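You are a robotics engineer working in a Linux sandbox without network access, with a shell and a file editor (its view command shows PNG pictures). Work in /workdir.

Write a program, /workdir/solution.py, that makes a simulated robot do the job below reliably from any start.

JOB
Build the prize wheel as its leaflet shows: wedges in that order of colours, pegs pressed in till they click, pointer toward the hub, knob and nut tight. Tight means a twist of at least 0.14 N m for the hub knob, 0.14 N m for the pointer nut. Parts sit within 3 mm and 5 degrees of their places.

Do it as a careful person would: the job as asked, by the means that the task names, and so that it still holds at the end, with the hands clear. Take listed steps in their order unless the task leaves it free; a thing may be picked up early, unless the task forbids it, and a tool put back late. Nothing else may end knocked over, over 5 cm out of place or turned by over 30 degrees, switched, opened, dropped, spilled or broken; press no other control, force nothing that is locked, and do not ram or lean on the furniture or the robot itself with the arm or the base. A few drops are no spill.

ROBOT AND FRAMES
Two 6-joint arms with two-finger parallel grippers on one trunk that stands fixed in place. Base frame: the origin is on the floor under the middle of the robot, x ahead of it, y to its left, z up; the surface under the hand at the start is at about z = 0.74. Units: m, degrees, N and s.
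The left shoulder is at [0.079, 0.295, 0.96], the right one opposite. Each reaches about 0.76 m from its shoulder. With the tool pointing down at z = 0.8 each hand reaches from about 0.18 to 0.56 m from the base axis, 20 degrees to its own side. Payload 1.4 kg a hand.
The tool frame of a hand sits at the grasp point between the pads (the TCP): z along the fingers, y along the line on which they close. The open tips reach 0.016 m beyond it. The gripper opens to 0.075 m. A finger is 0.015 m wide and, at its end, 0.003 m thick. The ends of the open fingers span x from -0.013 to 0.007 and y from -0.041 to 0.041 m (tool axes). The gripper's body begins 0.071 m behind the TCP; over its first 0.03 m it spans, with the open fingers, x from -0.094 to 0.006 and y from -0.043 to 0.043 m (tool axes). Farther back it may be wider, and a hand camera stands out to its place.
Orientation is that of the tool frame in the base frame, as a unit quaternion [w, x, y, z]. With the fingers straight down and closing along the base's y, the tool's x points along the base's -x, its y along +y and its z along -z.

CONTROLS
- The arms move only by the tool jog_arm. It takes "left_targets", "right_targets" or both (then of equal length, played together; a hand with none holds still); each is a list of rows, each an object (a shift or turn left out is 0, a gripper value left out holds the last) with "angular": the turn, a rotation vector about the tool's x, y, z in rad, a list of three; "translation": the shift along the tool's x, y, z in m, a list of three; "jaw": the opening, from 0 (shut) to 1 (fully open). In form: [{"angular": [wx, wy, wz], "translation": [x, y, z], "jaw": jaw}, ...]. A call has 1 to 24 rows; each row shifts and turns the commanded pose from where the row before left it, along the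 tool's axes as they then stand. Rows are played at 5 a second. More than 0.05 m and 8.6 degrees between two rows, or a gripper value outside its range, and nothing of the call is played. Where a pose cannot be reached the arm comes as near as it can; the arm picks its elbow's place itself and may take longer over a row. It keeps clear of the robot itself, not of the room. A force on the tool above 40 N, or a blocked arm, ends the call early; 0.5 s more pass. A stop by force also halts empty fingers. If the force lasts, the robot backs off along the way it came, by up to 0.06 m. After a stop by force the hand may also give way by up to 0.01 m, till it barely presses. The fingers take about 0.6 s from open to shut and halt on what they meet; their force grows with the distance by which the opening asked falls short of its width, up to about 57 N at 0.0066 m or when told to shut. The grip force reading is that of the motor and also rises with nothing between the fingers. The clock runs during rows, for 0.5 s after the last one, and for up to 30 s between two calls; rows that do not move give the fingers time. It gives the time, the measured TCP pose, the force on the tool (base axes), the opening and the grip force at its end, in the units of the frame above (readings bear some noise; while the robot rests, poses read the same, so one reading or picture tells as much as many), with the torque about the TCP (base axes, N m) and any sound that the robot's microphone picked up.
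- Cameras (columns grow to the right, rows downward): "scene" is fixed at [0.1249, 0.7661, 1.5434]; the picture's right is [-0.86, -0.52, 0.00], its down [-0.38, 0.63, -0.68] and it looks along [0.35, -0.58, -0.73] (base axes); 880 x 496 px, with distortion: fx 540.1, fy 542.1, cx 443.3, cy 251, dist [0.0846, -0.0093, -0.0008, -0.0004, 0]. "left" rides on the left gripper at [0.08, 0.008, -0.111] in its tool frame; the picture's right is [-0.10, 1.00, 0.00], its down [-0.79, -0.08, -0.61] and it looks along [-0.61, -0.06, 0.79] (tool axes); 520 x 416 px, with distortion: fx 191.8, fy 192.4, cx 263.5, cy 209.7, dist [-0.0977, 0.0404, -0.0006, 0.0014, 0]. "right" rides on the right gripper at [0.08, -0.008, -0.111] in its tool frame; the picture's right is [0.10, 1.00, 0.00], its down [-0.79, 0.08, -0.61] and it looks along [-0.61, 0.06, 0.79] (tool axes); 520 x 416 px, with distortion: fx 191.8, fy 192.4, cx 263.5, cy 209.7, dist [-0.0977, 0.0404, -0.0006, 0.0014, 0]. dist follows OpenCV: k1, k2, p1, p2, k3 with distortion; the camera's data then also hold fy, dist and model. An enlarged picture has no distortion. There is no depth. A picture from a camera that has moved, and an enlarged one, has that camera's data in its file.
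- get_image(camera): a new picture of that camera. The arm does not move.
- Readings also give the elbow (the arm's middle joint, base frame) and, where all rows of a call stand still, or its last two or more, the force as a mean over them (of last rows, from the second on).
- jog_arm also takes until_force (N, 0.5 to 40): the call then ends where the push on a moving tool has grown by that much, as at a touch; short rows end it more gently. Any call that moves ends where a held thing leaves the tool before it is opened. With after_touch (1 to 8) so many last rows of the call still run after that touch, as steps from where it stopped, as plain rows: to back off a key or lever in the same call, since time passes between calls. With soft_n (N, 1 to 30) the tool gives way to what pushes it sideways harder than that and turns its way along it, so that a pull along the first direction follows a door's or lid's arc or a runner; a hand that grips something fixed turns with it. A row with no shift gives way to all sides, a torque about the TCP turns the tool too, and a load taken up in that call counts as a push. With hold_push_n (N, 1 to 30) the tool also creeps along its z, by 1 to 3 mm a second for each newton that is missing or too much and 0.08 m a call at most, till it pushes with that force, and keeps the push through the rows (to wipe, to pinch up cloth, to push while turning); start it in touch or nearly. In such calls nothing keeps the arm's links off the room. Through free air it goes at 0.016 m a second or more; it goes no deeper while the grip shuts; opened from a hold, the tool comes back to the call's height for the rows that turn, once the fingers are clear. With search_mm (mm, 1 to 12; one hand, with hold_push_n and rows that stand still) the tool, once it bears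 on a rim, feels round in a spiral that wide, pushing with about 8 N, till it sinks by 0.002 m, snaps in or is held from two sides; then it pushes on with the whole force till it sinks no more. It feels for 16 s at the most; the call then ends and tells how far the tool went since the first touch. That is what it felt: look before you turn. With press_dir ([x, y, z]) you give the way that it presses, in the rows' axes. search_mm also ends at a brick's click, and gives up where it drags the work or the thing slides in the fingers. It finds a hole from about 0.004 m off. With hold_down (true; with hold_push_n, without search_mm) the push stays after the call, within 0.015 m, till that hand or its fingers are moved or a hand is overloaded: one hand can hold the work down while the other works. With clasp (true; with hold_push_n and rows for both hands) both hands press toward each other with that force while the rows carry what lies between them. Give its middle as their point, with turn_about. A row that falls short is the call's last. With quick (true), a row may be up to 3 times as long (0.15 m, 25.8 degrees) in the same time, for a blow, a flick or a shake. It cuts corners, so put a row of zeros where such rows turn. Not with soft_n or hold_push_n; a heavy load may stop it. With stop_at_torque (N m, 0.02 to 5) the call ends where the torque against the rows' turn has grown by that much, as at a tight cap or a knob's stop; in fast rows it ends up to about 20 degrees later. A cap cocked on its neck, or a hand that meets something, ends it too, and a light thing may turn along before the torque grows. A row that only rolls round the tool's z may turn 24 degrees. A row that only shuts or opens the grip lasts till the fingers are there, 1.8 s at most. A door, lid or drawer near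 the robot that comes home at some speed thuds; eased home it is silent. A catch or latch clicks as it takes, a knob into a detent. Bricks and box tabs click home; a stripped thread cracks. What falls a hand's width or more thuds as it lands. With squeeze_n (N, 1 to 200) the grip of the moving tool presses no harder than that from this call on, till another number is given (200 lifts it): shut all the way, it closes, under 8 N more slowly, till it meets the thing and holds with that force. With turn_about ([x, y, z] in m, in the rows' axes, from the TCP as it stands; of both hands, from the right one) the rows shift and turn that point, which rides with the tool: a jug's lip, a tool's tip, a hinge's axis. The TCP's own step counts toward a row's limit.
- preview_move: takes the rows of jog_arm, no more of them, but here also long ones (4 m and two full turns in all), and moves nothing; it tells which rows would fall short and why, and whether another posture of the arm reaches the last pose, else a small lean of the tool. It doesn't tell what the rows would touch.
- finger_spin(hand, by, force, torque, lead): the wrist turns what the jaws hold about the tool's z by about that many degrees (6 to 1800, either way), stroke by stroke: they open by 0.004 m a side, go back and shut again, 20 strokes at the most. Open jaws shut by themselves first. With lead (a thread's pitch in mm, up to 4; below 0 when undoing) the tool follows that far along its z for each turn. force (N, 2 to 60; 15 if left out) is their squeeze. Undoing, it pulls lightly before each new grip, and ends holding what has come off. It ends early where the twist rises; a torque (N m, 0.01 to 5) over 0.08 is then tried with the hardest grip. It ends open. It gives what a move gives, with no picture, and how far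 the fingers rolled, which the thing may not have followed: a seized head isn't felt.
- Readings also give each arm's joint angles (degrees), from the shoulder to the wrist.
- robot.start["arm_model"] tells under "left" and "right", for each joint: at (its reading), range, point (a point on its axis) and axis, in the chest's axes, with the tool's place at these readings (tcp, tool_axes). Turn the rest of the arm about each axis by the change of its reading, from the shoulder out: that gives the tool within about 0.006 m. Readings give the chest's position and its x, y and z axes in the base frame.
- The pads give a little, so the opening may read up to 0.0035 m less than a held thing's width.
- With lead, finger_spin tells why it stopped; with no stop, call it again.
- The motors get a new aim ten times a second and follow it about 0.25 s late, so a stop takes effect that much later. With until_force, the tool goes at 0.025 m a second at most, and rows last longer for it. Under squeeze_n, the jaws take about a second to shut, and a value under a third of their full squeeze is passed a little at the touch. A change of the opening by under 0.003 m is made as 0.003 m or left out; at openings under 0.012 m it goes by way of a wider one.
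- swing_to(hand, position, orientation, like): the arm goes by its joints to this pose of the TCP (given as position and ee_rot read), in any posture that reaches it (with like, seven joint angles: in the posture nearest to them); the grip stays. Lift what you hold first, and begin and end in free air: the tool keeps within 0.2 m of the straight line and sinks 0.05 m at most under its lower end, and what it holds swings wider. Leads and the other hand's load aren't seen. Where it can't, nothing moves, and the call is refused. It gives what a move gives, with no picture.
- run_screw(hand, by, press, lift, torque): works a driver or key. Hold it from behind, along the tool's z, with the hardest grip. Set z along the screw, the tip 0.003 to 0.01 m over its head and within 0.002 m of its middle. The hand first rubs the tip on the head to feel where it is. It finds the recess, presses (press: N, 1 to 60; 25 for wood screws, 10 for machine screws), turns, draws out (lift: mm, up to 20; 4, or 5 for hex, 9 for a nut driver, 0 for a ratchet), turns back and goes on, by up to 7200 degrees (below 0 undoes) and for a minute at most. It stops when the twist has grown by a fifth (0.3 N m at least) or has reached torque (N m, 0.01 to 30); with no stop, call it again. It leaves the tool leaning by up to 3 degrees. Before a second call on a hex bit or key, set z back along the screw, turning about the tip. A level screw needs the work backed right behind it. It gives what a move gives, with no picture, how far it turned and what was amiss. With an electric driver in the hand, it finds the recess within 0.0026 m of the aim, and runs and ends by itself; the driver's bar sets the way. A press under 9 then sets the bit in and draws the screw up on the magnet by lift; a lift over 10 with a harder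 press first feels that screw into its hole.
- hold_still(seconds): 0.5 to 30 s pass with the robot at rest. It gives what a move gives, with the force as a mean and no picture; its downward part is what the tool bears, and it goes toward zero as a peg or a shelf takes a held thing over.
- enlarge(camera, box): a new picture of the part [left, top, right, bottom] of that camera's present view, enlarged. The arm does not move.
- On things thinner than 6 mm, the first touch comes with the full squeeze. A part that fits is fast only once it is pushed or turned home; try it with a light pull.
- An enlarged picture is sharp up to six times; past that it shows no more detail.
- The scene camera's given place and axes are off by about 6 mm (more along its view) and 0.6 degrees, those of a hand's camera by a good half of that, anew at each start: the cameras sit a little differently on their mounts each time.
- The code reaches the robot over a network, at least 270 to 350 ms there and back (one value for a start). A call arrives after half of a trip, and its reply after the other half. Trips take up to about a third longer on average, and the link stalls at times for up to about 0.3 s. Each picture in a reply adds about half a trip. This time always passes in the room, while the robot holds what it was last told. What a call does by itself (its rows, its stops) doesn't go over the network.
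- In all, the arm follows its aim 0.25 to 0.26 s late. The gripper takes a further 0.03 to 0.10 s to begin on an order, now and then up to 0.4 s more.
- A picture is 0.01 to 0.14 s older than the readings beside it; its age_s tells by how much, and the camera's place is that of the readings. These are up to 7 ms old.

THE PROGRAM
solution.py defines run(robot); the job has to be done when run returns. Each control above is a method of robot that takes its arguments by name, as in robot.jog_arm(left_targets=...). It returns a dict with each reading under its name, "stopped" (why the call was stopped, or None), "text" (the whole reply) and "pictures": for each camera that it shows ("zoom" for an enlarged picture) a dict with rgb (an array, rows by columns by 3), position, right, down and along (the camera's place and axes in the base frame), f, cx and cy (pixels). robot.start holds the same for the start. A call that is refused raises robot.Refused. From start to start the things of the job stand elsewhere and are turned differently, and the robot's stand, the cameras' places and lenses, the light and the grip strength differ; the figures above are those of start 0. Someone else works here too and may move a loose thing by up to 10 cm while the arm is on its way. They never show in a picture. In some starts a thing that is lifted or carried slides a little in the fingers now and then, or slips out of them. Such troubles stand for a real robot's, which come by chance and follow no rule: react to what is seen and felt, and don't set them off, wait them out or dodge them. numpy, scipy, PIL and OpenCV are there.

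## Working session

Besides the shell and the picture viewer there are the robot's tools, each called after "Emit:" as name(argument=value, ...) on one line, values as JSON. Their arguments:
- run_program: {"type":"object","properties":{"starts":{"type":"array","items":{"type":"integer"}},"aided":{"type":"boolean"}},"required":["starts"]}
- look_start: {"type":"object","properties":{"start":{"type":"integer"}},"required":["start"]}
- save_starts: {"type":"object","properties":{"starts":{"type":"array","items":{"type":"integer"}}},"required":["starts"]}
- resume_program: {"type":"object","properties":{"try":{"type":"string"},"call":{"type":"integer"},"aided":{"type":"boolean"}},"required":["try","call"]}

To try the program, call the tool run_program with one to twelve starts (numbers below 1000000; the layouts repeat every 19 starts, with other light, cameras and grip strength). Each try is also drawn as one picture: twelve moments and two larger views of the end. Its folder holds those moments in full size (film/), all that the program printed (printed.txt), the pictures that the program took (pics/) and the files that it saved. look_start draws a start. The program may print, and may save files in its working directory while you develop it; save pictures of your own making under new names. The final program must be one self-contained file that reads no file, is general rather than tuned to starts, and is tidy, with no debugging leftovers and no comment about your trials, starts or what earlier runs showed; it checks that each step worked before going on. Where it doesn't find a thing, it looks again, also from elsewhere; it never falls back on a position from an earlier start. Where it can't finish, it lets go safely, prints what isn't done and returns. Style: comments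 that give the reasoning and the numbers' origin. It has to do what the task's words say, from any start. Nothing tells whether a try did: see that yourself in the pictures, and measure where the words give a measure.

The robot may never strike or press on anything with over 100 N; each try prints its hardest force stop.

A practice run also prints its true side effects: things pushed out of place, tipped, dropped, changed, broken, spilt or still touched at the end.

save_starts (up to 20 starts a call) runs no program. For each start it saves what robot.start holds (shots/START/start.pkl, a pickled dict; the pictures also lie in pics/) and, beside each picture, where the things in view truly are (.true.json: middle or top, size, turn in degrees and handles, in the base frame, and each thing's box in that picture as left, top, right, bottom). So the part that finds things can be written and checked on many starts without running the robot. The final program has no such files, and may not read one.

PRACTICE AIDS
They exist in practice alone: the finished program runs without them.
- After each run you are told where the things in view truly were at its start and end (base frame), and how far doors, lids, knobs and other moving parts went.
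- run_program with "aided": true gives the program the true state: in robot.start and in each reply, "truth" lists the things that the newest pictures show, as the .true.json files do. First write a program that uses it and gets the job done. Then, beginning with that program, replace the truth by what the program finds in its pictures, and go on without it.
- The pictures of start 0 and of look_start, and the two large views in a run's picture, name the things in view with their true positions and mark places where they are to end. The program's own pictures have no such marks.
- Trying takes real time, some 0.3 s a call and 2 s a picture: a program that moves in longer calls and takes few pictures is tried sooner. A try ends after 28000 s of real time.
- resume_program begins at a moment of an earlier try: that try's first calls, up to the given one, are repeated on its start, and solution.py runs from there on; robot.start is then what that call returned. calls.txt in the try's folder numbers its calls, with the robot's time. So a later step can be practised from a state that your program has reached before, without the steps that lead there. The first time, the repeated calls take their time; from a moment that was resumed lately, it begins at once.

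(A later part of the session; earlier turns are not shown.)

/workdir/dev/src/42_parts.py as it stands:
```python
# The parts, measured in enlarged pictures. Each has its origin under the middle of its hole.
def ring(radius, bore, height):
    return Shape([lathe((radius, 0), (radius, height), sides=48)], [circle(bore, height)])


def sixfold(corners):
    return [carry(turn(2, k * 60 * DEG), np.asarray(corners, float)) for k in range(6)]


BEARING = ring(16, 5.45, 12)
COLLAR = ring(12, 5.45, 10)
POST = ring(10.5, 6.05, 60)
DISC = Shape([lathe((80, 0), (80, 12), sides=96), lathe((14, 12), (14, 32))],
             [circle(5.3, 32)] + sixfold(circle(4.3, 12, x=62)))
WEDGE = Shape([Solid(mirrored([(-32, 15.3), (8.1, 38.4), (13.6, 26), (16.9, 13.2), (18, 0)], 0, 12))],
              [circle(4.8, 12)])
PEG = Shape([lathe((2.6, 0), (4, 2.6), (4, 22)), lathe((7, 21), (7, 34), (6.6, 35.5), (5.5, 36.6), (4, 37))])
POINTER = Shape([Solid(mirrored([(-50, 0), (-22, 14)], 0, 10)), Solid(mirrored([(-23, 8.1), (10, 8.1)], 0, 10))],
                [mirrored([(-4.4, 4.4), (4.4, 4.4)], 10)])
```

Emit:
run_program(starts=[1,2,9,16])

```text
start 1: the program ran to its end; ended at 96 s after 55 calls; force stops 0; side effects: none; picture: runs/014_start1/film.png
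truly, at the start (base frame, m): wheel stand middle [0.54, -0.081, 0.79], turned -90.0 degrees; thrust bearing middle [0.303, 0.042, 0.746], turned 5.0 degrees; wheel disc middle [0.596, 0.203, 0.756], turned 154.0 degrees; prize wedge middle [0.563, -0.271, 0.746], turned 106.0 degrees; prize wedge middle [0.349, -0.373, 0.746], turned 12.0 degrees; prize wedge middle [0.439, -0.36, 0.746], turned 18.0 degrees; prize wedge middle [0.34, -0.266, 0.746], turned -167.0 degrees; prize wedge middle [0.536, -0.399, 0.746], turned -113.0 degrees; prize wedge middle [0.429, -0.255, 0.746], turned -175.0 degrees; hub collar middle [0.355, -0.189, 0.745], turned 147.0 degrees; pointer post middle [0.388, -0.066, 0.77], turned 37.0 degrees; pointer middle [0.429, 0.139, 0.745], turned -164.0 degrees; wheel peg middle [0.327, -0.04, 0.747], turned 144.0 degrees; wheel peg middle [0.557, 0.063, 0.747], turned 164.0 degrees; wheel peg middle [0.414, 0.249, 0.747], turned 85.0 degrees; wheel peg middle [0.4, -0.167, 0.747], turned 159.0 degrees
truly, at the end (base frame, m): wheel stand middle [0.54, -0.081, 0.79], turned -90.0 degrees; thrust bearing middle [0.303, 0.042, 0.746], turned 5.0 degrees; wheel disc middle [0.596, 0.203, 0.756], turned 154.0 degrees; prize wedge middle [0.563, -0.271, 0.746], turned 106.0 degrees; prize wedge middle [0.349, -0.373, 0.746], turned 12.0 degrees; prize wedge middle [0.439, -0.36, 0.746], turned 18.0 degrees; prize wedge middle [0.34, -0.266, 0.746], turned -167.0 degrees; prize wedge middle [0.536, -0.399, 0.746], turned -113.0 degrees; prize wedge middle [0.429, -0.255, 0.746], turned -175.0 degrees; hub collar middle [0.355, -0.189, 0.745], turned 147.0 degrees; pointer post middle [0.388, -0.066, 0.77], turned 37.0 degrees; pointer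 middle [0.429, 0.139, 0.745], turned -164.0 degrees; wheel peg middle [0.327, -0.04, 0.747], turned 144.0 degrees; wheel peg middle [0.557, 0.063, 0.747], turned 164.0 degrees; wheel peg middle [0.414, 0.249, 0.747], turned 85.0 degrees; wheel peg middle [0.4, -0.167, 0.747], turned 159.0 degrees
survey 68.06705594062805
0.21167716180341684 80.37436532974243 55

start 2: the program ran to its end; ended at 99 s after 55 calls; force stops 0; side effects: none; picture: runs/014_start2/film.png
truly, at the start (base frame, m): wheel stand middle [0.59, 0.069, 0.79], turned -90.0 degrees; thrust bearing middle [0.48, 0.167, 0.746], turned 168.0 degrees; wheel disc middle [0.669, 0.304, 0.756], turned -95.0 degrees; prize wedge middle [0.613, -0.101, 0.746], turned 124.0 degrees; prize wedge middle [0.386, -0.237, 0.746], turned -22.0 degrees; prize wedge middle [0.532, -0.228, 0.746], turned -74.0 degrees; prize wedge middle [0.388, -0.131, 0.746], turned -75.0 degrees; prize wedge middle [0.655, -0.214, 0.746], turned 27.0 degrees; prize wedge middle [0.448, 0.038, 0.746], turned -88.0 degrees; hub collar middle [0.401, 0.096, 0.745], turned -2.0 degrees; pointer post middle [0.423, -0.058, 0.77], turned -167.0 degrees; pointer middle [0.509, 0.362, 0.745], turned -165.0 degrees; wheel peg middle [0.446, 0.553, 0.747], turned 62.0 degrees; wheel peg middle [0.497, 0.493, 0.747], turned 109.0 degrees; wheel peg middle [0.733, 0.168, 0.747], turned -63.0 degrees; wheel peg middle [0.547, 0.299, 0.747], turned 83.0 degrees
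truly, at the end (base frame, m): wheel stand middle [0.59, 0.069, 0.79], turned -90.0 degrees; thrust bearing middle [0.48, 0.167, 0.746], turned 168.0 degrees; wheel disc middle [0.669, 0.304, 0.756], turned -95.0 degrees; prize wedge middle [0.613, -0.101, 0.746], turned 124.0 degrees; prize wedge middle [0.386, -0.237, 0.746], turned -22.0 degrees; prize wedge middle [0.532, -0.228, 0.746], turned -74.0 degrees; prize wedge middle [0.388, -0.131, 0.746], turned -75.0 degrees; prize wedge middle [0.655, -0.214, 0.746], turned 27.0 degrees; prize wedge middle [0.448, 0.038, 0.746], turned -88.0 degrees; hub collar middle [0.401, 0.096, 0.745], turned -2.0 degrees; pointer post middle [0.423, -0.058, 0.77], turned -167.0 degrees; pointer middle [0.509, 0.362, 0.745], turned -165.0 degrees; wheel peg middle [0.446, 0.553, 0.747], turned 62.0 degrees; wheel peg middle [0.497, 0.493, 0.747], turned 109.0 degrees; wheel peg middle [0.733, 0.168, 0.747], turned -63.0 degrees; wheel peg middle [0.547, 0.299, 0.747], turned 83.0 degrees
survey 70.62713932991028
0.21291575655191708 82.21616816520691 55

start 9: the program ran to its end; ended at 97 s after 55 calls; force stops 0; side effects: none; picture: runs/014_start9/film.png
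truly, at the start (base frame, m): wheel stand middle [0.64, -0.081, 0.79], turned -90.0 degrees; thrust bearing middle [0.737, -0.155, 0.746], turned 175.0 degrees; wheel disc middle [0.691, 0.161, 0.756], turned 62.0 degrees; prize wedge middle [0.666, -0.261, 0.746], turned -170.0 degrees; prize wedge middle [0.474, -0.348, 0.746], turned 4.0 degrees; prize wedge middle [0.583, -0.374, 0.746], turned 165.0 degrees; prize wedge middle [0.489, -0.23, 0.746], turned 58.0 degrees; prize wedge middle [0.677, -0.386, 0.746], turned 179.0 degrees; prize wedge middle [0.581, -0.258, 0.746], turned -179.0 degrees; hub collar middle [0.408, -0.219, 0.745], turned 104.0 degrees; pointer post middle [0.437, -0.075, 0.77], turned 151.0 degrees; pointer middle [0.519, 0.091, 0.745], turned -94.0 degrees; wheel peg middle [0.424, 0.283, 0.747], turned 160.0 degrees; wheel peg middle [0.495, -0.076, 0.747], turned -67.0 degrees; wheel peg middle [0.489, 0.216, 0.747], turned 24.0 degrees; wheel peg middle [0.533, 0.176, 0.747], turned 152.0 degrees
truly, at the end (base frame, m): wheel stand middle [0.64, -0.081, 0.79], turned -90.0 degrees; thrust bearing middle [0.737, -0.155, 0.746], turned 175.0 degrees; wheel disc middle [0.691, 0.161, 0.756], turned 62.0 degrees; prize wedge middle [0.666, -0.261, 0.746], turned -170.0 degrees; prize wedge middle [0.474, -0.348, 0.746], turned 4.0 degrees; prize wedge middle [0.583, -0.374, 0.746], turned 165.0 degrees; prize wedge middle [0.489, -0.23, 0.746], turned 58.0 degrees; prize wedge middle [0.677, -0.386, 0.746], turned 179.0 degrees; prize wedge middle [0.581, -0.258, 0.746], turned -179.0 degrees; hub collar middle [0.408, -0.219, 0.745], turned 104.0 degrees; pointer post middle [0.437, -0.075, 0.77], turned 151.0 degrees; pointer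 middle [0.519, 0.091, 0.745], turned -94.0 degrees; wheel peg middle [0.424, 0.283, 0.747], turned 160.0 degrees; wheel peg middle [0.495, -0.076, 0.747], turned -67.0 degrees; wheel peg middle [0.489, 0.216, 0.747], turned 24.0 degrees; wheel peg middle [0.533, 0.176, 0.747], turned 152.0 degrees
survey 70.21085357666016
0.23738629863376928 82.25632691383362 55

start 16: the program ran to its end; ended at 95 s after 55 calls; force stops 0; side effects: none; picture: runs/014_start16/film.png
truly, at the start (base frame, m): wheel stand middle [0.617, 0.069, 0.79], turned -90.0 degrees; thrust bearing middle [0.477, 0.081, 0.746], turned 140.0 degrees; wheel disc middle [0.61, 0.321, 0.756], turned -85.0 degrees; prize wedge middle [0.655, -0.11, 0.746], turned 167.0 degrees; prize wedge middle [0.397, -0.245, 0.746], turned -95.0 degrees; prize wedge middle [0.513, -0.21, 0.746], turned 17.0 degrees; prize wedge middle [0.436, -0.117, 0.746], turned -179.0 degrees; prize wedge middle [0.654, -0.211, 0.746], turned 91.0 degrees; prize wedge middle [0.525, -0.1, 0.746], turned 178.0 degrees; hub collar middle [0.591, -0.142, 0.745], turned -111.0 degrees; pointer post middle [0.592, -0.097, 0.77], turned 70.0 degrees; pointer middle [0.399, 0.086, 0.745], turned 36.0 degrees; wheel peg middle [0.466, 0.456, 0.747], turned -10.0 degrees; wheel peg middle [0.484, 0.387, 0.747], turned 40.0 degrees; wheel peg middle [0.453, 0.267, 0.747], turned 133.0 degrees; wheel peg middle [0.361, 0.422, 0.747], turned 45.0 degrees
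truly, at the end (base frame, m): wheel stand middle [0.617, 0.069, 0.79], turned -90.0 degrees; thrust bearing middle [0.477, 0.081, 0.746], turned 140.0 degrees; wheel disc middle [0.61, 0.321, 0.756], turned -85.0 degrees; prize wedge middle [0.655, -0.11, 0.746], turned 167.0 degrees; prize wedge middle [0.397, -0.245, 0.746], turned -95.0 degrees; prize wedge middle [0.513, -0.21, 0.746], turned 17.0 degrees; prize wedge middle [0.436, -0.117, 0.746], turned -179.0 degrees; prize wedge middle [0.654, -0.211, 0.746], turned 91.0 degrees; prize wedge middle [0.525, -0.1, 0.746], turned 178.0 degrees; hub collar middle [0.591, -0.142, 0.745], turned -111.0 degrees; pointer post middle [0.592, -0.097, 0.77], turned 70.0 degrees; pointer middle [0.399, 0.086, 0.745], turned 36.0 degrees; wheel peg middle [0.466, 0.456, 0.747], turned -10.0 degrees; wheel peg middle [0.484, 0.387, 0.747], turned 40.0 degrees; wheel peg middle [0.453, 0.267, 0.747], turned 133.0 degrees; wheel peg middle [0.361, 0.422, 0.747], turned 45.0 degrees
survey 67.57462692260742
0.21983094960320926 76.9554352760315 55
```

```bash
cd /workdir && ls -la . src dev runs && cat src/00_head.py src/10_chain.py src/20_arm.py
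```

```text
.:
total 72
drwxr-xr-x  8 agent agent  4096 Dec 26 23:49 .
drwxr-xr-x 22 root  root   4096 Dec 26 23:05 ..
drwx------  3 agent agent  4096 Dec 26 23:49 .config
drwxr-xr-x  3 agent agent  4096 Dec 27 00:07 dev
drwxr-xr-x  2 agent agent  4096 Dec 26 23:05 pics
drwxr-xr-x 20 agent agent  4096 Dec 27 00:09 runs
drwxr-xr-x 21 agent agent  4096 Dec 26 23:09 shots
-rw-r--r--  1 agent agent 37656 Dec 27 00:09 solution.py
drwxr-xr-x  3 agent agent  4096 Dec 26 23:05 start0

dev:
total 62788
drwxr-xr-x 3 agent agent     4096 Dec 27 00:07 .
drwxr-xr-x 8 agent agent     4096 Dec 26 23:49 ..
-rw-r--r-- 1 agent agent   798784 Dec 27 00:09 a.png
-rw-r--r-- 1 agent agent    13926 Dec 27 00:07 b.png
-rw-r--r-- 1 agent agent     3995 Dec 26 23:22 ba.py
-rw-r--r-- 1 agent agent      223 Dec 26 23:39 build.py
-rw-r--r-- 1 agent agent  5387327 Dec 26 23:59 c.png
-rw-r--r-- 1 agent agent     3257 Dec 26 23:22 fit.py
-rw-r--r-- 1 agent agent     3298 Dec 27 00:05 geo.py
-rw-r--r-- 1 agent agent 42348024 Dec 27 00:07 geo2.pkl
-rw-r--r-- 1 agent agent     3170 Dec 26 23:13 kin0.py
-rw-r--r-- 1 agent agent     1063 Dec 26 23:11 lay.py
-rw-r--r-- 1 agent agent     3291 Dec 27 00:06 lib.py
-rw-r--r-- 1 agent agent      620 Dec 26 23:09 m.py
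-rw-r--r-- 1 agent agent     4317 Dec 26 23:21 mask.png
-rw-r--r-- 1 agent agent 15646368 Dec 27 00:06 obs.pkl
-rw-r--r-- 1 agent agent      886 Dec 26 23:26 plot.py
-rw-r--r-- 1 agent agent      592 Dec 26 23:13 reach.py
-rw-r--r-- 1 agent agent     2343 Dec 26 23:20 sfm.py
-rw-r--r-- 1 agent agent     1166 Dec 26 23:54 spy.py
drwxr-xr-x 2 agent agent     4096 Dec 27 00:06 src
-rw-r--r-- 1 agent agent     1682 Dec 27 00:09 t.py
-rw-r--r-- 1 agent agent     1124 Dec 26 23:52 t2.py
-rw-r--r-- 1 agent agent     1202 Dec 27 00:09 x1.py
-rw-r--r-- 1 agent agent     3290 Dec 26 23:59 x2.py

runs:
total 80
drwxr-xr-x 20 agent agent 4096 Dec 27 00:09 .
drwxr-xr-x  8 agent agent 4096 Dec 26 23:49 ..
drwxr-xr-x  3 agent agent 4096 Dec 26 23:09 002_start1
drwxr-xr-x  4 agent agent 4096 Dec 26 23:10 003_start1
drwxr-xr-x  4 agent agent 4096 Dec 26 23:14 004_start1
drwxr-xr-x  4 agent agent 4096 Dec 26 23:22 005_start1
drwxr-xr-x  4 agent agent 4096 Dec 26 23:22 005_start5
drwxr-xr-x  4 agent agent 4096 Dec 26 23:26 006_start1
drwxr-xr-x  4 agent agent 4096 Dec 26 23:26 006_start2
drwxr-xr-x  4 agent agent 4096 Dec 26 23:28 007_start1
drwxr-xr-x  4 agent agent 4096 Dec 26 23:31 008_start1
drwxr-xr-x  4 agent agent 4096 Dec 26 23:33 009_start1
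drwxr-xr-x  4 agent agent 4096 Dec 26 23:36 010_start1
drwxr-xr-x  4 agent agent 4096 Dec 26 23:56 011_start1
drwxr-xr-x  4 agent agent 4096 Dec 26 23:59 012_start1
drwxr-xr-x  4 agent agent 4096 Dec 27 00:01 013_start1
drwxr-xr-x  4 agent agent 4096 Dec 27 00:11 014_start1
drwxr-xr-x  4 agent agent 4096 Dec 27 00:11 014_start16
drwxr-xr-x  4 agent agent 4096 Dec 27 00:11 014_start2
drwxr-xr-x  4 agent agent 4096 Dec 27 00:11 014_start9ls: cannot access 'src': No such file or directory
```

```bash
cd /workdir && cat src/30_calib.py src/40_shapes.py src/42_parts.py src/45_fit.py
```

```text
cat: src/30_calib.py: No such file or directory
cat: src/40_shapes.py: No such file or directory
cat: src/42_parts.py: No such file or directory
cat: src/45_fit.py: No such file or directory
```

```bash
cd /workdir && cat dev/build.py dev/spy.py dev/lib.py dev/x1.py dev/t.py
```

```text
import sys,glob
src=[open(f).read().rstrip('\n') for f in sorted(glob.glob('/workdir/dev/src/*.py'))]
src+=[open(f).read().rstrip('\n') for f in sys.argv[1:]]
open('/workdir/solution.py','w').write('\n\n\n'.join(src)+'\n')
import pickle, time, os
np.set_printoptions(suppress=True, precision=3, linewidth=220)
class Spy:
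    """dev wrapper: counts calls"""
    def __init__(s, robot, n=0):
        s.robot = robot; s.start = robot.start; s.Refused = robot.Refused; s.n = n; s.truth = None; s.spent = 0
    def __getattr__(s, name):
        if name.startswith('__') or name == 'robot': raise AttributeError(name)
        f = getattr(s.robot, name)
        def call(**kw):
            s.n += 1; t = time.time()
            r = f(**kw); s.spent += time.time() - t
            if 'truth' in r: s.truth = r['truth']
            return r
        return call
    def __getstate__(s): return {'n': s.n, 'start': s.start, 'spent': s.spent}
    def __setstate__(s, d): s.__dict__.update(d)
class _P(pickle.Pickler):
    def reducer_override(s, o):
        if isinstance(o, type) and o.__name__ in globals() and globals()[o.__name__] is o: return (eval, ('NAMES[%r]' % o.__name__,))
        return NotImplemented
def save(name, obj):
    with open(name, 'wb') as f: _P(f).dump(obj)
def load(name):
    import builtins; builtins.NAMES = globals()
    with open(name, 'rb') as f: return pickle.load(f)
import glob,pickle,sys,json,time
for _f in sorted(glob.glob('/workdir/dev/src/*.py')): exec(compile(open(_f).read(),_f,'exec'))
sys.path.insert(0,'/workdir/dev')
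from m import montage
np.set_printoptions(suppress=True,precision=3,linewidth=200)
class Fake:
    def __init__(s,start): s.start=start
def mkpic(arm,raw,play,gap=0.075):
    p=Picture(raw,None);p.arm,p.play,p.gap=arm,play,gap
    p.motors=arm.chain.joints(camera_pose(raw)@inverse(arm.chain.mount));p.locate();return p
exec(open('/workdir/dev/spy.py').read())
def sheet(ims,cols,f='dev/a.png',size=(520,417)):
    ims=[cv2.resize(np.ascontiguousarray(i),size,interpolation=cv2.INTER_AREA)[:,:,::-1] for i in ims]
    while len(ims)%cols: ims.append(ims[0]*0)
    cv2.imwrite(f,np.vstack([np.hstack(ims[i:i+cols]) for i in range(0,len(ims),cols)]))
def rectify(p,o,u,v,x0,x1,y0,y1,k=10,grid=5):
    X,Y=np.meshgrid(np.arange(x0*k,x1*k)/k,np.arange(y1*k,y0*k,-1)/k)
    px=p.project(np.array(o)+(X[...,None]*np.array(u)+Y[...,None]*np.array(v))*MM).astype(np.float32)
    im=cv2.remap(p.rgb,px[...,0],px[...,1],cv2.INTER_CUBIC);ov=im.copy()
    for x in range(int(np.ceil(x0/grid))*grid,x1,grid):
        cv2.line(ov,(int((x-x0)*k),0),(int((x-x0)*k),9999),(0,255,255) if x else (255,0,255),1)
        if x%(2*grid)==0: cv2.putText(im,str(x),(int((x-x0)*k)+2,12),0,.4,(255,255,0),1);cv2.putText(ov,str(x),(int((x-x0)*k)+2,12),0,.4,(255,255,0),1)
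    for y in range(int(np.ceil(y0/grid))*grid,y1,grid):
        cv2.line(ov,(0,int((y1-y)*k)),(9999,int((y1-y)*k)),(0,255,255) if y else (255,0,255),1)
        if y%(2*grid)==0: cv2.putText(im,str(y),(2,int((y1-y)*k)-2),0,.4,(255,255,0),1);cv2.putText(ov,str(y),(2,int((y1-y)*k)-2),0,.4,(255,255,0),1)
    return cv2.addWeighted(im,.65,ov,.35,0)
def side(p,o,*a,**k):
    d=np.array(o)-place_of(p.pose);u=unit(np.cross(d,UP));return rectify(p,o,u,UP,*a,**k)
def top(p,o,yaw,*a,**k):
    c,s=np.cos(yaw*DEG),np.sin(yaw*DEG);return rectify(p,o,[c,s,0],[-s,c,0],*a,**k)
def pack(ims,W=2000,f='dev/a.png'):
    out=np.zeros((4000,W,3),np.uint8);x=y=h=0
    for i in ims:
        if x+i.shape[1]>W: x=0;y+=h+4;h=0
        out[y:y+i.shape[0],x:x+i.shape[1]]=i;x+=i.shape[1]+4;h=max(h,i.shape[0])
    cv2.imwrite(f,out[:y+h,:,::-1])
def overlay(p,items,screens=(),k=1):
    im=cv2.resize(p.rgb,None,fx=k,fy=k,interpolation=cv2.INTER_CUBIC).copy()
    for (shape,pose),col in zip(items,itertools.cycle([(0,255,0),(255,0,255),(0,255,255),(255,255,0)])):
        for u,v in drawn_lines(p,shape,pose,screens)[0]: cv2.circle(im,(int(((u+.5)*k-.5)*16),int(((v+.5)*k-.5)*16)),10,col,-1,cv2.LINE_AA,4)
    return im
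def sd(rot,yaw,xy,z): return np.diag(np.r_[rot*DEG,rot*DEG,yaw*DEG,xy*MM,xy*MM,z*MM]**2)
def judge(arms,verbose=True):
    obs=load('/workdir/dev/obs.pkl');E=[];X=[]
    for k,p,rel,c,tr in obs:
        p.arm=arms[SIDES.index(p.arm.side)];p.locate();T=p.pose@rel;E.append(carry(T,c[None])[0]-tr);X.append(tr)
    E=np.array(E);X=np.array(X);A=np.concatenate([-cross_matrix(X-X.mean(0)),np.tile(np.eye(3),(len(X),1,1))],2).reshape(-1,6)
    w=np.linalg.lstsq(A,E.ravel(),rcond=None)[0];R=(E.ravel()-A@w).reshape(-1,3)
    if verbose:
        for o,r in zip(obs,R): print('  %-8s'%o[0],np.round(r/MM,1),np.round(o[1].joints/DEG))
    print('rigid',w[:3]/DEG,w[3:]/MM,'rms',R.std(0)/MM)
SURVEY = [(0.30, 0.42, 0.98, 0, 0), (0.42, 0.50, 0.93, -20, 15), (0.55, 0.36, 0.95, 10, 17), (0.42, 0.35, 0.92, -70, 45),
          (0.36, 0.33, 0.93, 0, -15), (0.40, 0.25, 1.03, -55, 20), (0.50, 0.20, 0.93, 10, 15),
          (0.30, 0.17, 0.97, 50, 5), (0.50, 0.10, 0.97, -10, 30), (0.38, 0.08, 0.93, -100, -15),
          (0.46, -0.02, 0.96, -15, 35), (0.32, 0.05, 1.0, -20, 15), (0.40, 0.22, 0.92, -15, 55)]
def park(a):
    s = 1 if a.side == 'left' else -1
    a.sweep([a.chain.joints(hand_pose([0.25, 0.42 * s, 0.99], 0.3 * s, 0))])
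def run(robot):
    robot = Spy(robot); t0 = time.time()
    arms = [Arm(robot, s) for s in SIDES]; P = []
    park(arms[1])
    for a in arms:
        s = 1 if a.side == 'left' else -1
        for x, y, z, h, t in SURVEY:
            q = a.chain.joints(hand_pose([x, y * s, z], h * s * DEG, t * DEG))
            a.sweep([q]); P.append(a.picture())
            if 0: print(a.side, 'slack %.0f' % (a.chain.slack(q) / DEG), (a.joints - q) / DEG, (a.motors - a.chain.joints(a.command)) / DEG, a.reply['stopped'])
        park(a)
    print('survey', time.time() - t0)
    print(calibrate(arms, P), time.time() - t0, robot.n)
    save('survey.pkl', (robot, arms, P))
__name__='x';exec(open('dev/geo.py').read())
o=load('dev/geo2.pkl')
def rounded(poly,r,n=4):
    out=[];P=np.array(poly,float);full=np.vstack([P,P[::-1]*[1,-1]])
    for i in range(len(P)):
        a,b,c=full[i-1],full[i],full[i+1];u,v=unit(a-b),unit(c-b);h=np.arccos(u@v)/2;m=b+unit(u+v)*r/np.sin(h)
        p,q=b+u*r/np.tan(h)-m,b+v*r/np.tan(h)-m;a0=np.arctan2(p[1],p[0]);a1=a0+wrap(np.arctan2(q[1],q[0])-a0)
        out+=[m+r*np.array([np.cos(t),np.sin(t)]) for t in np.linspace(a0,a1,n)]
    return out
def stand(x0,k,e,r,h,b,rx,ah,at,rh,rt):
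    f=1.5
    o_=lambda d:rounded([(x0+d,62-d),(k-.4*d,62-d),(x0+192-d,e-.5*d)],r-d)
    return Shape([Solid(np.vstack([mirrored(o_(0),b,h-f),mirrored(o_(.3*f),h-.3*f),mirrored(o_(f),h)])),
      lathe((5,h),(5,ah-1),(4.1,ah),sides=24),lathe((3.8,ah-1),(3.8,at-2),(3,at),sides=24),
      Solid(np.vstack([mirrored([(rx-4,4),(rx+4,4)],h,rh-1.8),mirrored([(rx-3,3),(rx+3,3)],rh)])),lathe((2.8,rh-1),(2.8,rt-1.5),(2,rt),x=rx,sides=24)],[mirrored(o_(.3*f),h-.3*f)])
M={'stand':(dict(x0=-70,k=70,e=20.5,r=14,h=20,b=2,rx=103,ah=74,at=84,rh=88,rt=100),stand,upright((0.54,-0.055,0.74),-90*DEG)),
'knob':(dict(rn=9,hn=12.5,r=15,h1=23.5,rt=9,h=28.5),lambda rn,hn,r,h1,rt,h:Shape([lathe((rn,0),(rn,hn+1)),lathe((r,hn),(r,h1),(rt,h),sides=10)],[circle(rt,h,sides=10),circle(r,h1,sides=10)]),upright((0.322,-0.12,0.741),-8*DEG)),
'nut':(dict(rn=6.5,hn=7,r=10.3,h=20,b=3.2),lambda rn,hn,r,h,b:Shape([lathe((rn,0),(rn,hn+1)),lathe((r,hn),(r,h))],[circle(b,h)]),upright((0.437,-0.096,0.74)))}
I=shapefit('stand',o['stand']+o['axle'][1:]+o['rod'][1:],M,sd(.3,1,1.5,1),5)
I+=shapefit('knob',o['knob'],M,sd(.3,5,2,1),6)
sheet([I[k] for k in(0,2,12)],3)
```

```bash
cd /workdir/dev && cat src/00_head.py src/10_chain.py src/20_arm.py
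```

```text
"""Builds the prize wheel of the leaflet with two soft arms and their hand cameras."""
import collections
import functools
import itertools

import cv2
import numpy as np
import scipy.sparse
import scipy.sparse.csgraph
from scipy.spatial import ConvexHull
from scipy.spatial.transform import Rotation

MM = 1e-3
DEG = np.pi / 180
UP = np.array([0.0, 0.0, 1.0])
SIDES = ("left", "right")


class Trouble(Exception):
    """A step went wrong in a way that a fresh look and another attempt may mend."""


# ---------------------------------------------------------------------------------------------
# Frames. A pose is a 4 x 4 matrix; most helpers also take stacks of them.
# ---------------------------------------------------------------------------------------------

def turn(axis, angle):
    """Pose that turns by angle about x, y or z (axis 0, 1 or 2)."""
    angle = np.asarray(angle, float)
    pose = np.tile(np.eye(4), angle.shape + (1, 1))
    i, j = (axis + 1) % 3, (axis + 2) % 3
    pose[..., i, i] = pose[..., j, j] = np.cos(angle)
    pose[..., j, i] = np.sin(angle)
    pose[..., i, j] = -np.sin(angle)
    return pose


def shift(x=0.0, y=0.0, z=0.0):
    offset = np.stack(np.broadcast_arrays(x, y, z), -1)
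    pose = np.tile(np.eye(4), offset.shape[:-1] + (1, 1))
    pose[..., :3, 3] = offset
    return pose


def upright(point, yaw=0.0):
    point = np.asarray(point, float)
    return shift(point[..., 0], point[..., 1], point[..., 2]) @ turn(2, yaw)


def rigid(rotation_vector, offset):
    pose = shift(*offset)
    pose[:3, :3] = Rotation.from_rotvec(rotation_vector).as_matrix()
    return pose


def nudged(pose, step):
    """The pose turned about its own origin by step[:3] and shifted by step[3:], in base axes."""
    result = rigid(step[:3], pose[:3, 3] + step[3:])
    result[:3, :3] = result[:3, :3] @ pose[:3, :3]
    return result


def difference(pose, other):
    """The step that nudges other into pose."""
    spin = Rotation.from_matrix(pose[:3, :3] @ other[:3, :3].T).as_rotvec()
    return np.r_[spin, pose[:3, 3] - other[:3, 3]]


def inverse(pose):
    return np.linalg.inv(pose)


def carry(pose, points):
    return points @ np.swapaxes(pose[..., :3, :3], -1, -2) + pose[..., None, :3, 3]


def place_of(pose):
    return pose[..., :3, 3]


def yaw_of(pose):
    return np.arctan2(pose[..., 1, 0], pose[..., 0, 0])


def lean_of(pose):
    return np.arccos(np.clip(pose[..., 2, 2], -1, 1))


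def wrap(angle, period=2 * np.pi):
    return (angle + period / 2) % period - period / 2


def length(vectors):
    return np.linalg.norm(vectors, axis=-1)


def unit(vectors):
    return vectors / np.maximum(length(vectors), 1e-12)[..., None]


def apart(a, b):
    """Distance of two points as seen from above."""
    return length(np.asarray(a)[..., :2] - np.asarray(b)[..., :2])


def cross_matrix(vectors):
    return np.cross(np.eye(3), vectors[..., None, :])


def hand_pose(point, heading, tilt):
    """Tool at point, fingers down, then tilted so that they point forward along heading."""
    return upright(point, heading) @ turn(1, np.pi - np.asarray(tilt))
# ---------------------------------------------------------------------------------------------
# The arm's geometry
# ---------------------------------------------------------------------------------------------

class Chain:
    """Closed-form kinematics of one arm, with its lengths taken from robot.start["arm_model"].

    Joints: heading, shoulder, elbow, wrist pitch, wrist swing, roll. They are signed alike for both
    arms (the readings are mirrored), and the swing is zero when the hand is straight.
    """

    def __init__(self, start, side):
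        model = start["arm_model"][side]
        point, axis = np.array(model["point"]), np.array(model["axis"])
        chest = np.array(start["chest position"])
        self.mirror = axis[0, 2]
        self.base = chest + [point[0, 0], point[0, 1], point[1, 2]]
        self.shoulder = apart(point[1], point[0])
        self.upper = length(point[3] - point[1])
        forearm = point[4] - point[3]
        self.fore = length(forearm)
        self.crook = (model["at"][1] + model["at"][3]) * DEG - np.arccos(forearm[2] / self.fore)
        wrist = point[5] + axis[5] * np.dot(point[6] - point[5], axis[5])
        self.wrist = length(wrist - point[4])
        self.tool = np.array(model["tool_axes"]) @ (model["tcp"] - wrist)
        self.limits = np.sort([self.signed(ends) for ends in np.transpose(model["range"])], axis=0)
        tool = shift(*(chest + model["tcp"]))
        tool[:3, :3] = Rotation.from_matrix(np.transpose(model["tool_axes"])).as_matrix()
        self.mount = inverse(tool) @ camera_pose(start["pictures"][side])

    def signed(self, readings):
        a = np.asarray(readings) * DEG
        return np.array([self.mirror * a[0], a[1], a[3], a[4],
                         self.mirror * (a[5] - np.pi / 2), self.mirror * a[6]])

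    def links(self, q):
        """The frame of each joint, and last that of the tool."""
        q = np.moveaxis(np.asarray(q), -1, 0)
        steps = (shift(*self.base) @ turn(2, q[0]), shift(self.shoulder) @ turn(1, q[1]),
                 shift(z=self.upper) @ turn(1, q[2] - self.crook),
                 shift(z=self.fore) @ turn(1, q[3] + self.crook),
                 shift(z=self.wrist) @ turn(0, q[4]), turn(2, q[5]), shift(*self.tool))
        return list(itertools.accumulate(steps, np.matmul))

    def pose(self, q):
        return self.links(q)[-1]

    def jacobian(self, q, point):
        """Rows: turn and shift of a point that rides on the hand; columns: joints."""
        frames = self.links(q)
        axes = np.array([frame[:3, k] for frame, k in zip(frames, (2, 1, 1, 1, 0, 2))])
        arms = point - np.array([place_of(frame) for frame in frames[:6]])
        return np.hstack([axes, np.cross(axes, arms)]).T

    def joints(self, pose):
        """Elbow-up joints for a pose; beyond its reach the elbow angle comes out under its limit."""
        centre = place_of(pose) - pose[..., :3, :3] @ self.tool - self.base
        heading = np.arctan2(centre[..., 1], centre[..., 0])
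        local = turn(2, -heading) @ pose
        pitch = np.arctan2(local[..., 0, 2], local[..., 2, 2]) % (2 * np.pi)
        out = length(centre[..., :2]) - self.shoulder - self.wrist * np.sin(pitch)
        high = centre[..., 2] - self.wrist * np.cos(pitch)
        cosine = (out ** 2 + high ** 2 - self.upper ** 2 - self.fore ** 2) / (2 * self.upper * self.fore)
        bend = np.arccos(np.clip(cosine, -1, 1))
        shoulder = np.arctan2(out, high) - np.arctan2(self.fore * np.sin(bend),
                                                      self.upper + self.fore * np.cos(bend))
        elbow = bend + self.crook
        return np.stack([heading, shoulder, elbow, pitch - shoulder - elbow,
                         -np.arcsin(np.clip(local[..., 1, 2], -1, 1)),
                         np.arctan2(local[..., 1, 0], local[..., 1, 1])], -1)

    def steps(self, start, end, stride):
        """Joint angles along the way, at most stride apart (a turn of 8 degrees counts as 45 mm)."""
        poses = self.pose(np.linspace(start, end, 9))
        moves = np.array([difference(b, a) for a, b in zip(poses, poses[1:])])
        far = 8 * max(length(moves[:, 3:]).max(), length(moves[:, :3]).max() * 45 * MM / (8 * DEG))
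        return np.linspace(start, end, int(far / stride) + 2)[1:]

    def slack(self, q):
        """Angle left to the nearest joint limit. An elbow within 12 degrees of straight counts as
        at its limit: there a millimetre of reach takes a whole degree."""
        room = np.minimum(q - self.limits[0], self.limits[1] - q).min(-1)
        return np.minimum(room, q[..., 2] - self.crook - 12 * DEG)


def camera_pose(picture):
    pose = shift(*picture["position"])
    axes = np.transpose([picture["right"], picture["down"], picture["along"]])
    pose[:3, :3] = Rotation.from_matrix(axes).as_matrix()
    return pose
# ---------------------------------------------------------------------------------------------
# One arm: where it truly is, and how to get it somewhere in spite of its friction
# ---------------------------------------------------------------------------------------------

# Joint properties, heading to roll, measured on this robot by slow ramps and by pressing on the table.
STIFFNESS = np.array([80.0, 80, 80, 10, 10, 10])                      # N m per rad
DRAG = np.array([0.28, 0.55, 0.42, 0.33, 0.42, 0.38]) * DEG           # lag behind a steady command
BACKLASH = np.array([0.135, 0.025, 0.01, 0.02, 0.04, 0.035]) * DEG    # half the play the motor misses
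# Unknown at each start: six joint zeros, the camera's turn and shift on its mount, two wrist sags.
FLAW_SPREAD = np.r_[[1.5 * DEG] * 6, [0.5 * DEG] * 3, [3 * MM] * 3, [0.2 * DEG] * 2]
SAG = np.array([0.5, 0.75]) * DEG          # droop of wrist pitch and swing with the hand held level
FULL_GAP = 0.075


class Arm:
    """Keeps the commanded pose, the motor angles and the calibration of one arm."""

    def __init__(self, robot, side):
        self.robot, self.side = robot, side
        self.chain = Chain(robot.start, side)
        self.lens = robot.start["pictures"][side]
        self.flaws = np.zeros(len(FLAW_SPREAD))
        self.play = np.zeros(6)      # where the links stand within their backlash
        self.trim = np.zeros(6)      # learnt offset from motor angle to command (gravity, load)
        self.motors = None
        self.held = None
        self.take_reading(robot.start)
        self.command = self.read_pose

    def take_reading(self, reply):
        value = {key[len(self.side) + 1:]: v for key, v in reply.items() if key.startswith(self.side)}
        self.reply, self.gap = reply, value["finger_gap"]
        self.force, self.moment = np.array(value["contact_force"]), np.array(value["moment"])
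        self.read_pose = shift(*value["position"])
        self.read_pose[:3, :3] = Rotation.from_quat(np.roll(value["ee_rot"], -1)).as_matrix()
        # Angles, position and orientation are each rounded; weighted together they are finer.
        q = self.chain.signed(value["joint angles"])
        pose = self.chain.pose(q)
        weight = 1 / np.r_[[0.05 * DEG] * 3, [0.1 * MM] * 3, [0.04 * DEG] * 6]
        system = np.vstack([self.chain.jacobian(q, place_of(pose)), np.eye(6)])
        misfit = np.r_[difference(self.read_pose, pose), np.zeros(6)]
        q = q + np.linalg.lstsq(system * weight[:, None], misfit * weight, rcond=None)[0]
        if self.motors is not None:
            self.play = np.clip(self.play - (q - self.motors), -BACKLASH, BACKLASH)
        self.motors = q

    def bend(self, q, flaws=None):
        """True joint angles less the motors' readings, backlash apart."""
        flaws = self.flaws if flaws is None else flaws
        pitch = q[1] + q[2] + q[3]
        lever = np.array([np.sin(pitch), np.cos(pitch) * np.sin(q[4])])
        return flaws[:6] + np.r_[0, 0, 0, (SAG + flaws[12:]) * lever, 0]

    @property
    def joints(self):
        return self.motors + self.play + self.bend(self.motors)

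    @property
    def pose(self):
        return self.chain.pose(self.joints)

    def mount(self, flaws=None):
        flaws = self.flaws if flaws is None else flaws
        return self.chain.mount @ rigid(flaws[6:9], flaws[9:12])

    def aim(self, q, way=0.0):
        """The command that leaves the true joints at q when they arrive moving this way (-1 to 1)."""
        return q - self.bend(q) + self.trim + way * (DRAG + BACKLASH)

    def send(self, commands, jaw=None, **options):
        """Plays commanded joint angles, a row each (more where the step is too long for one)."""
        rows, last = [], self.command
        for pose in self.chain.pose(np.array(commands)):
            step = difference(pose, last)
            count = int(max(length(step[3:]) / 0.048, length(step[:3]) / (8.3 * DEG))) + 1
            for _ in range(count):
                axes = last[:3, :3].T
                rows.append({"angular": (axes @ step[:3] / count).tolist(),
                             "translation": (axes @ step[3:] / count).tolist()})
                last = nudged(last, step / count)
        if jaw is not None:
            rows[0]["jaw"] = float(np.clip(jaw / FULL_GAP, 0, 1))
        for first in range(0, len(rows), 24):
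            self.take_reading(self.robot.jog_arm(**{self.side + "_targets": rows[first:first + 24]},
                                                 **options))
            if self.reply["stopped"] or "out of reach" in self.reply["text"]:
                self.command = self.read_pose
                return False
        self.command = last
        return True

    def sweep(self, waypoints, jaw=None):
        """Through these true joint angles at travelling speed."""
        commands = [self.chain.joints(self.command)]
        for q in waypoints:
            way = np.clip((q - self.joints) / (2 * DEG), -1, 1) if q is waypoints[-1] else 0.0
            commands += list(self.chain.steps(commands[-1], self.aim(q, way), 45 * MM))
        # The last row is split and repeated, so that the arm is at rest when the call ends.
        commands[-1:] = [0.3 * commands[-2] + 0.7 * commands[-1], commands[-1], commands[-1]]
        return self.send(commands[1:], jaw)

    def grip(self, gap, squeeze=200):
        self.send([self.chain.joints(self.command)], jaw=gap, squeeze_n=squeeze)

    def picture(self, around=None):
        """The whole view, or an enlargement of the part of it that holds these points."""
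        if around is None:
            raw = self.robot.get_image(camera=self.side)["pictures"][self.side]
        else:
            pixels = Picture(self.lens, self.pose @ self.mount()).project(around)
            size = np.array(self.lens["rgb"].shape[1::-1])
            low, high = np.clip([pixels.min(0), pixels.max(0)], 0, size)
            # Past six times an enlargement shows no more detail.
            half = size / 2 * np.clip(((high - low) / size).max(), 1 / 6, 1)
            middle = np.clip((low + high) / 2, half, size - half)
            box = [int(v) for v in np.r_[middle - half, middle + half]]
            raw = self.robot.enlarge(camera=self.side, box=box)["pictures"]["zoom"]
        picture = Picture(raw, None)
        picture.arm, picture.play, picture.gap = self, self.play, self.gap
        picture.motors = self.chain.joints(camera_pose(raw) @ inverse(self.chain.mount))
        picture.locate()
        return picture


class Picture:
    """A picture with its lens and the calibrated place of its camera."""

    def __init__(self, raw, pose):
        self.rgb, self.pose = np.asarray(raw["rgb"]), pose
        self.focal = np.array([raw["f"], raw.get("fy", raw["f"])])
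        self.centre = np.array([raw["cx"], raw["cy"]]) - 0.5    # OpenCV counts from pixel middles
        self.distortion = np.array(raw.get("dist", np.zeros(5)), float)
        self.size = np.array(self.rgb.shape[1::-1])

    def locate(self, extra=0.0):
        self.joints = self.motors + self.play + self.arm.bend(self.motors) + extra
        self.tool = self.arm.chain.pose(self.joints)
        self.pose = self.tool @ self.arm.mount()

    def project(self, points):
        local = (points - place_of(self.pose)) @ self.pose[:3, :3]
        flat = local[..., :2] / np.maximum(local[..., 2:], 1e-3)
        if self.distortion.any():
            k1, k2, p1, p2, _ = self.distortion
            flat = np.clip(flat, -3, 3)
            x, y = flat[..., 0], flat[..., 1]
            r2 = x * x + y * y
            radial = 1 + k1 * r2 + k2 * r2 * r2
            flat = np.stack([x * radial + 2 * p1 * x * y + p2 * (r2 + 2 * x * x),
                             y * radial + p1 * (r2 + 2 * y * y) + 2 * p2 * x * y], -1)
        return flat * self.focal + self.centre

    def undistort(self, pixels):
        flat = ((np.asarray(pixels, float) - self.centre) / self.focal).reshape(-1, 1, 2)
        until = (cv2.TERM_CRITERIA_COUNT, 30, 0)
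        return cv2.undistortPointsIter(flat, np.eye(3), self.distortion, None, None, until)[:, 0]

    def rays(self, pixels):
        flat = self.undistort(pixels)
        return unit(np.c_[flat, np.ones(len(flat))]) @ self.pose[:3, :3].T

    def on_level(self, pixels, height):
        rays, eye = self.rays(pixels), place_of(self.pose)
        return eye + rays * (height - eye[2]) / np.minimum(rays[:, 2:], -1e-3)

    def shows(self, pixels, border=2):
        return ((pixels >= border) & (pixels <= self.size - 1 - border)).all(-1)
```

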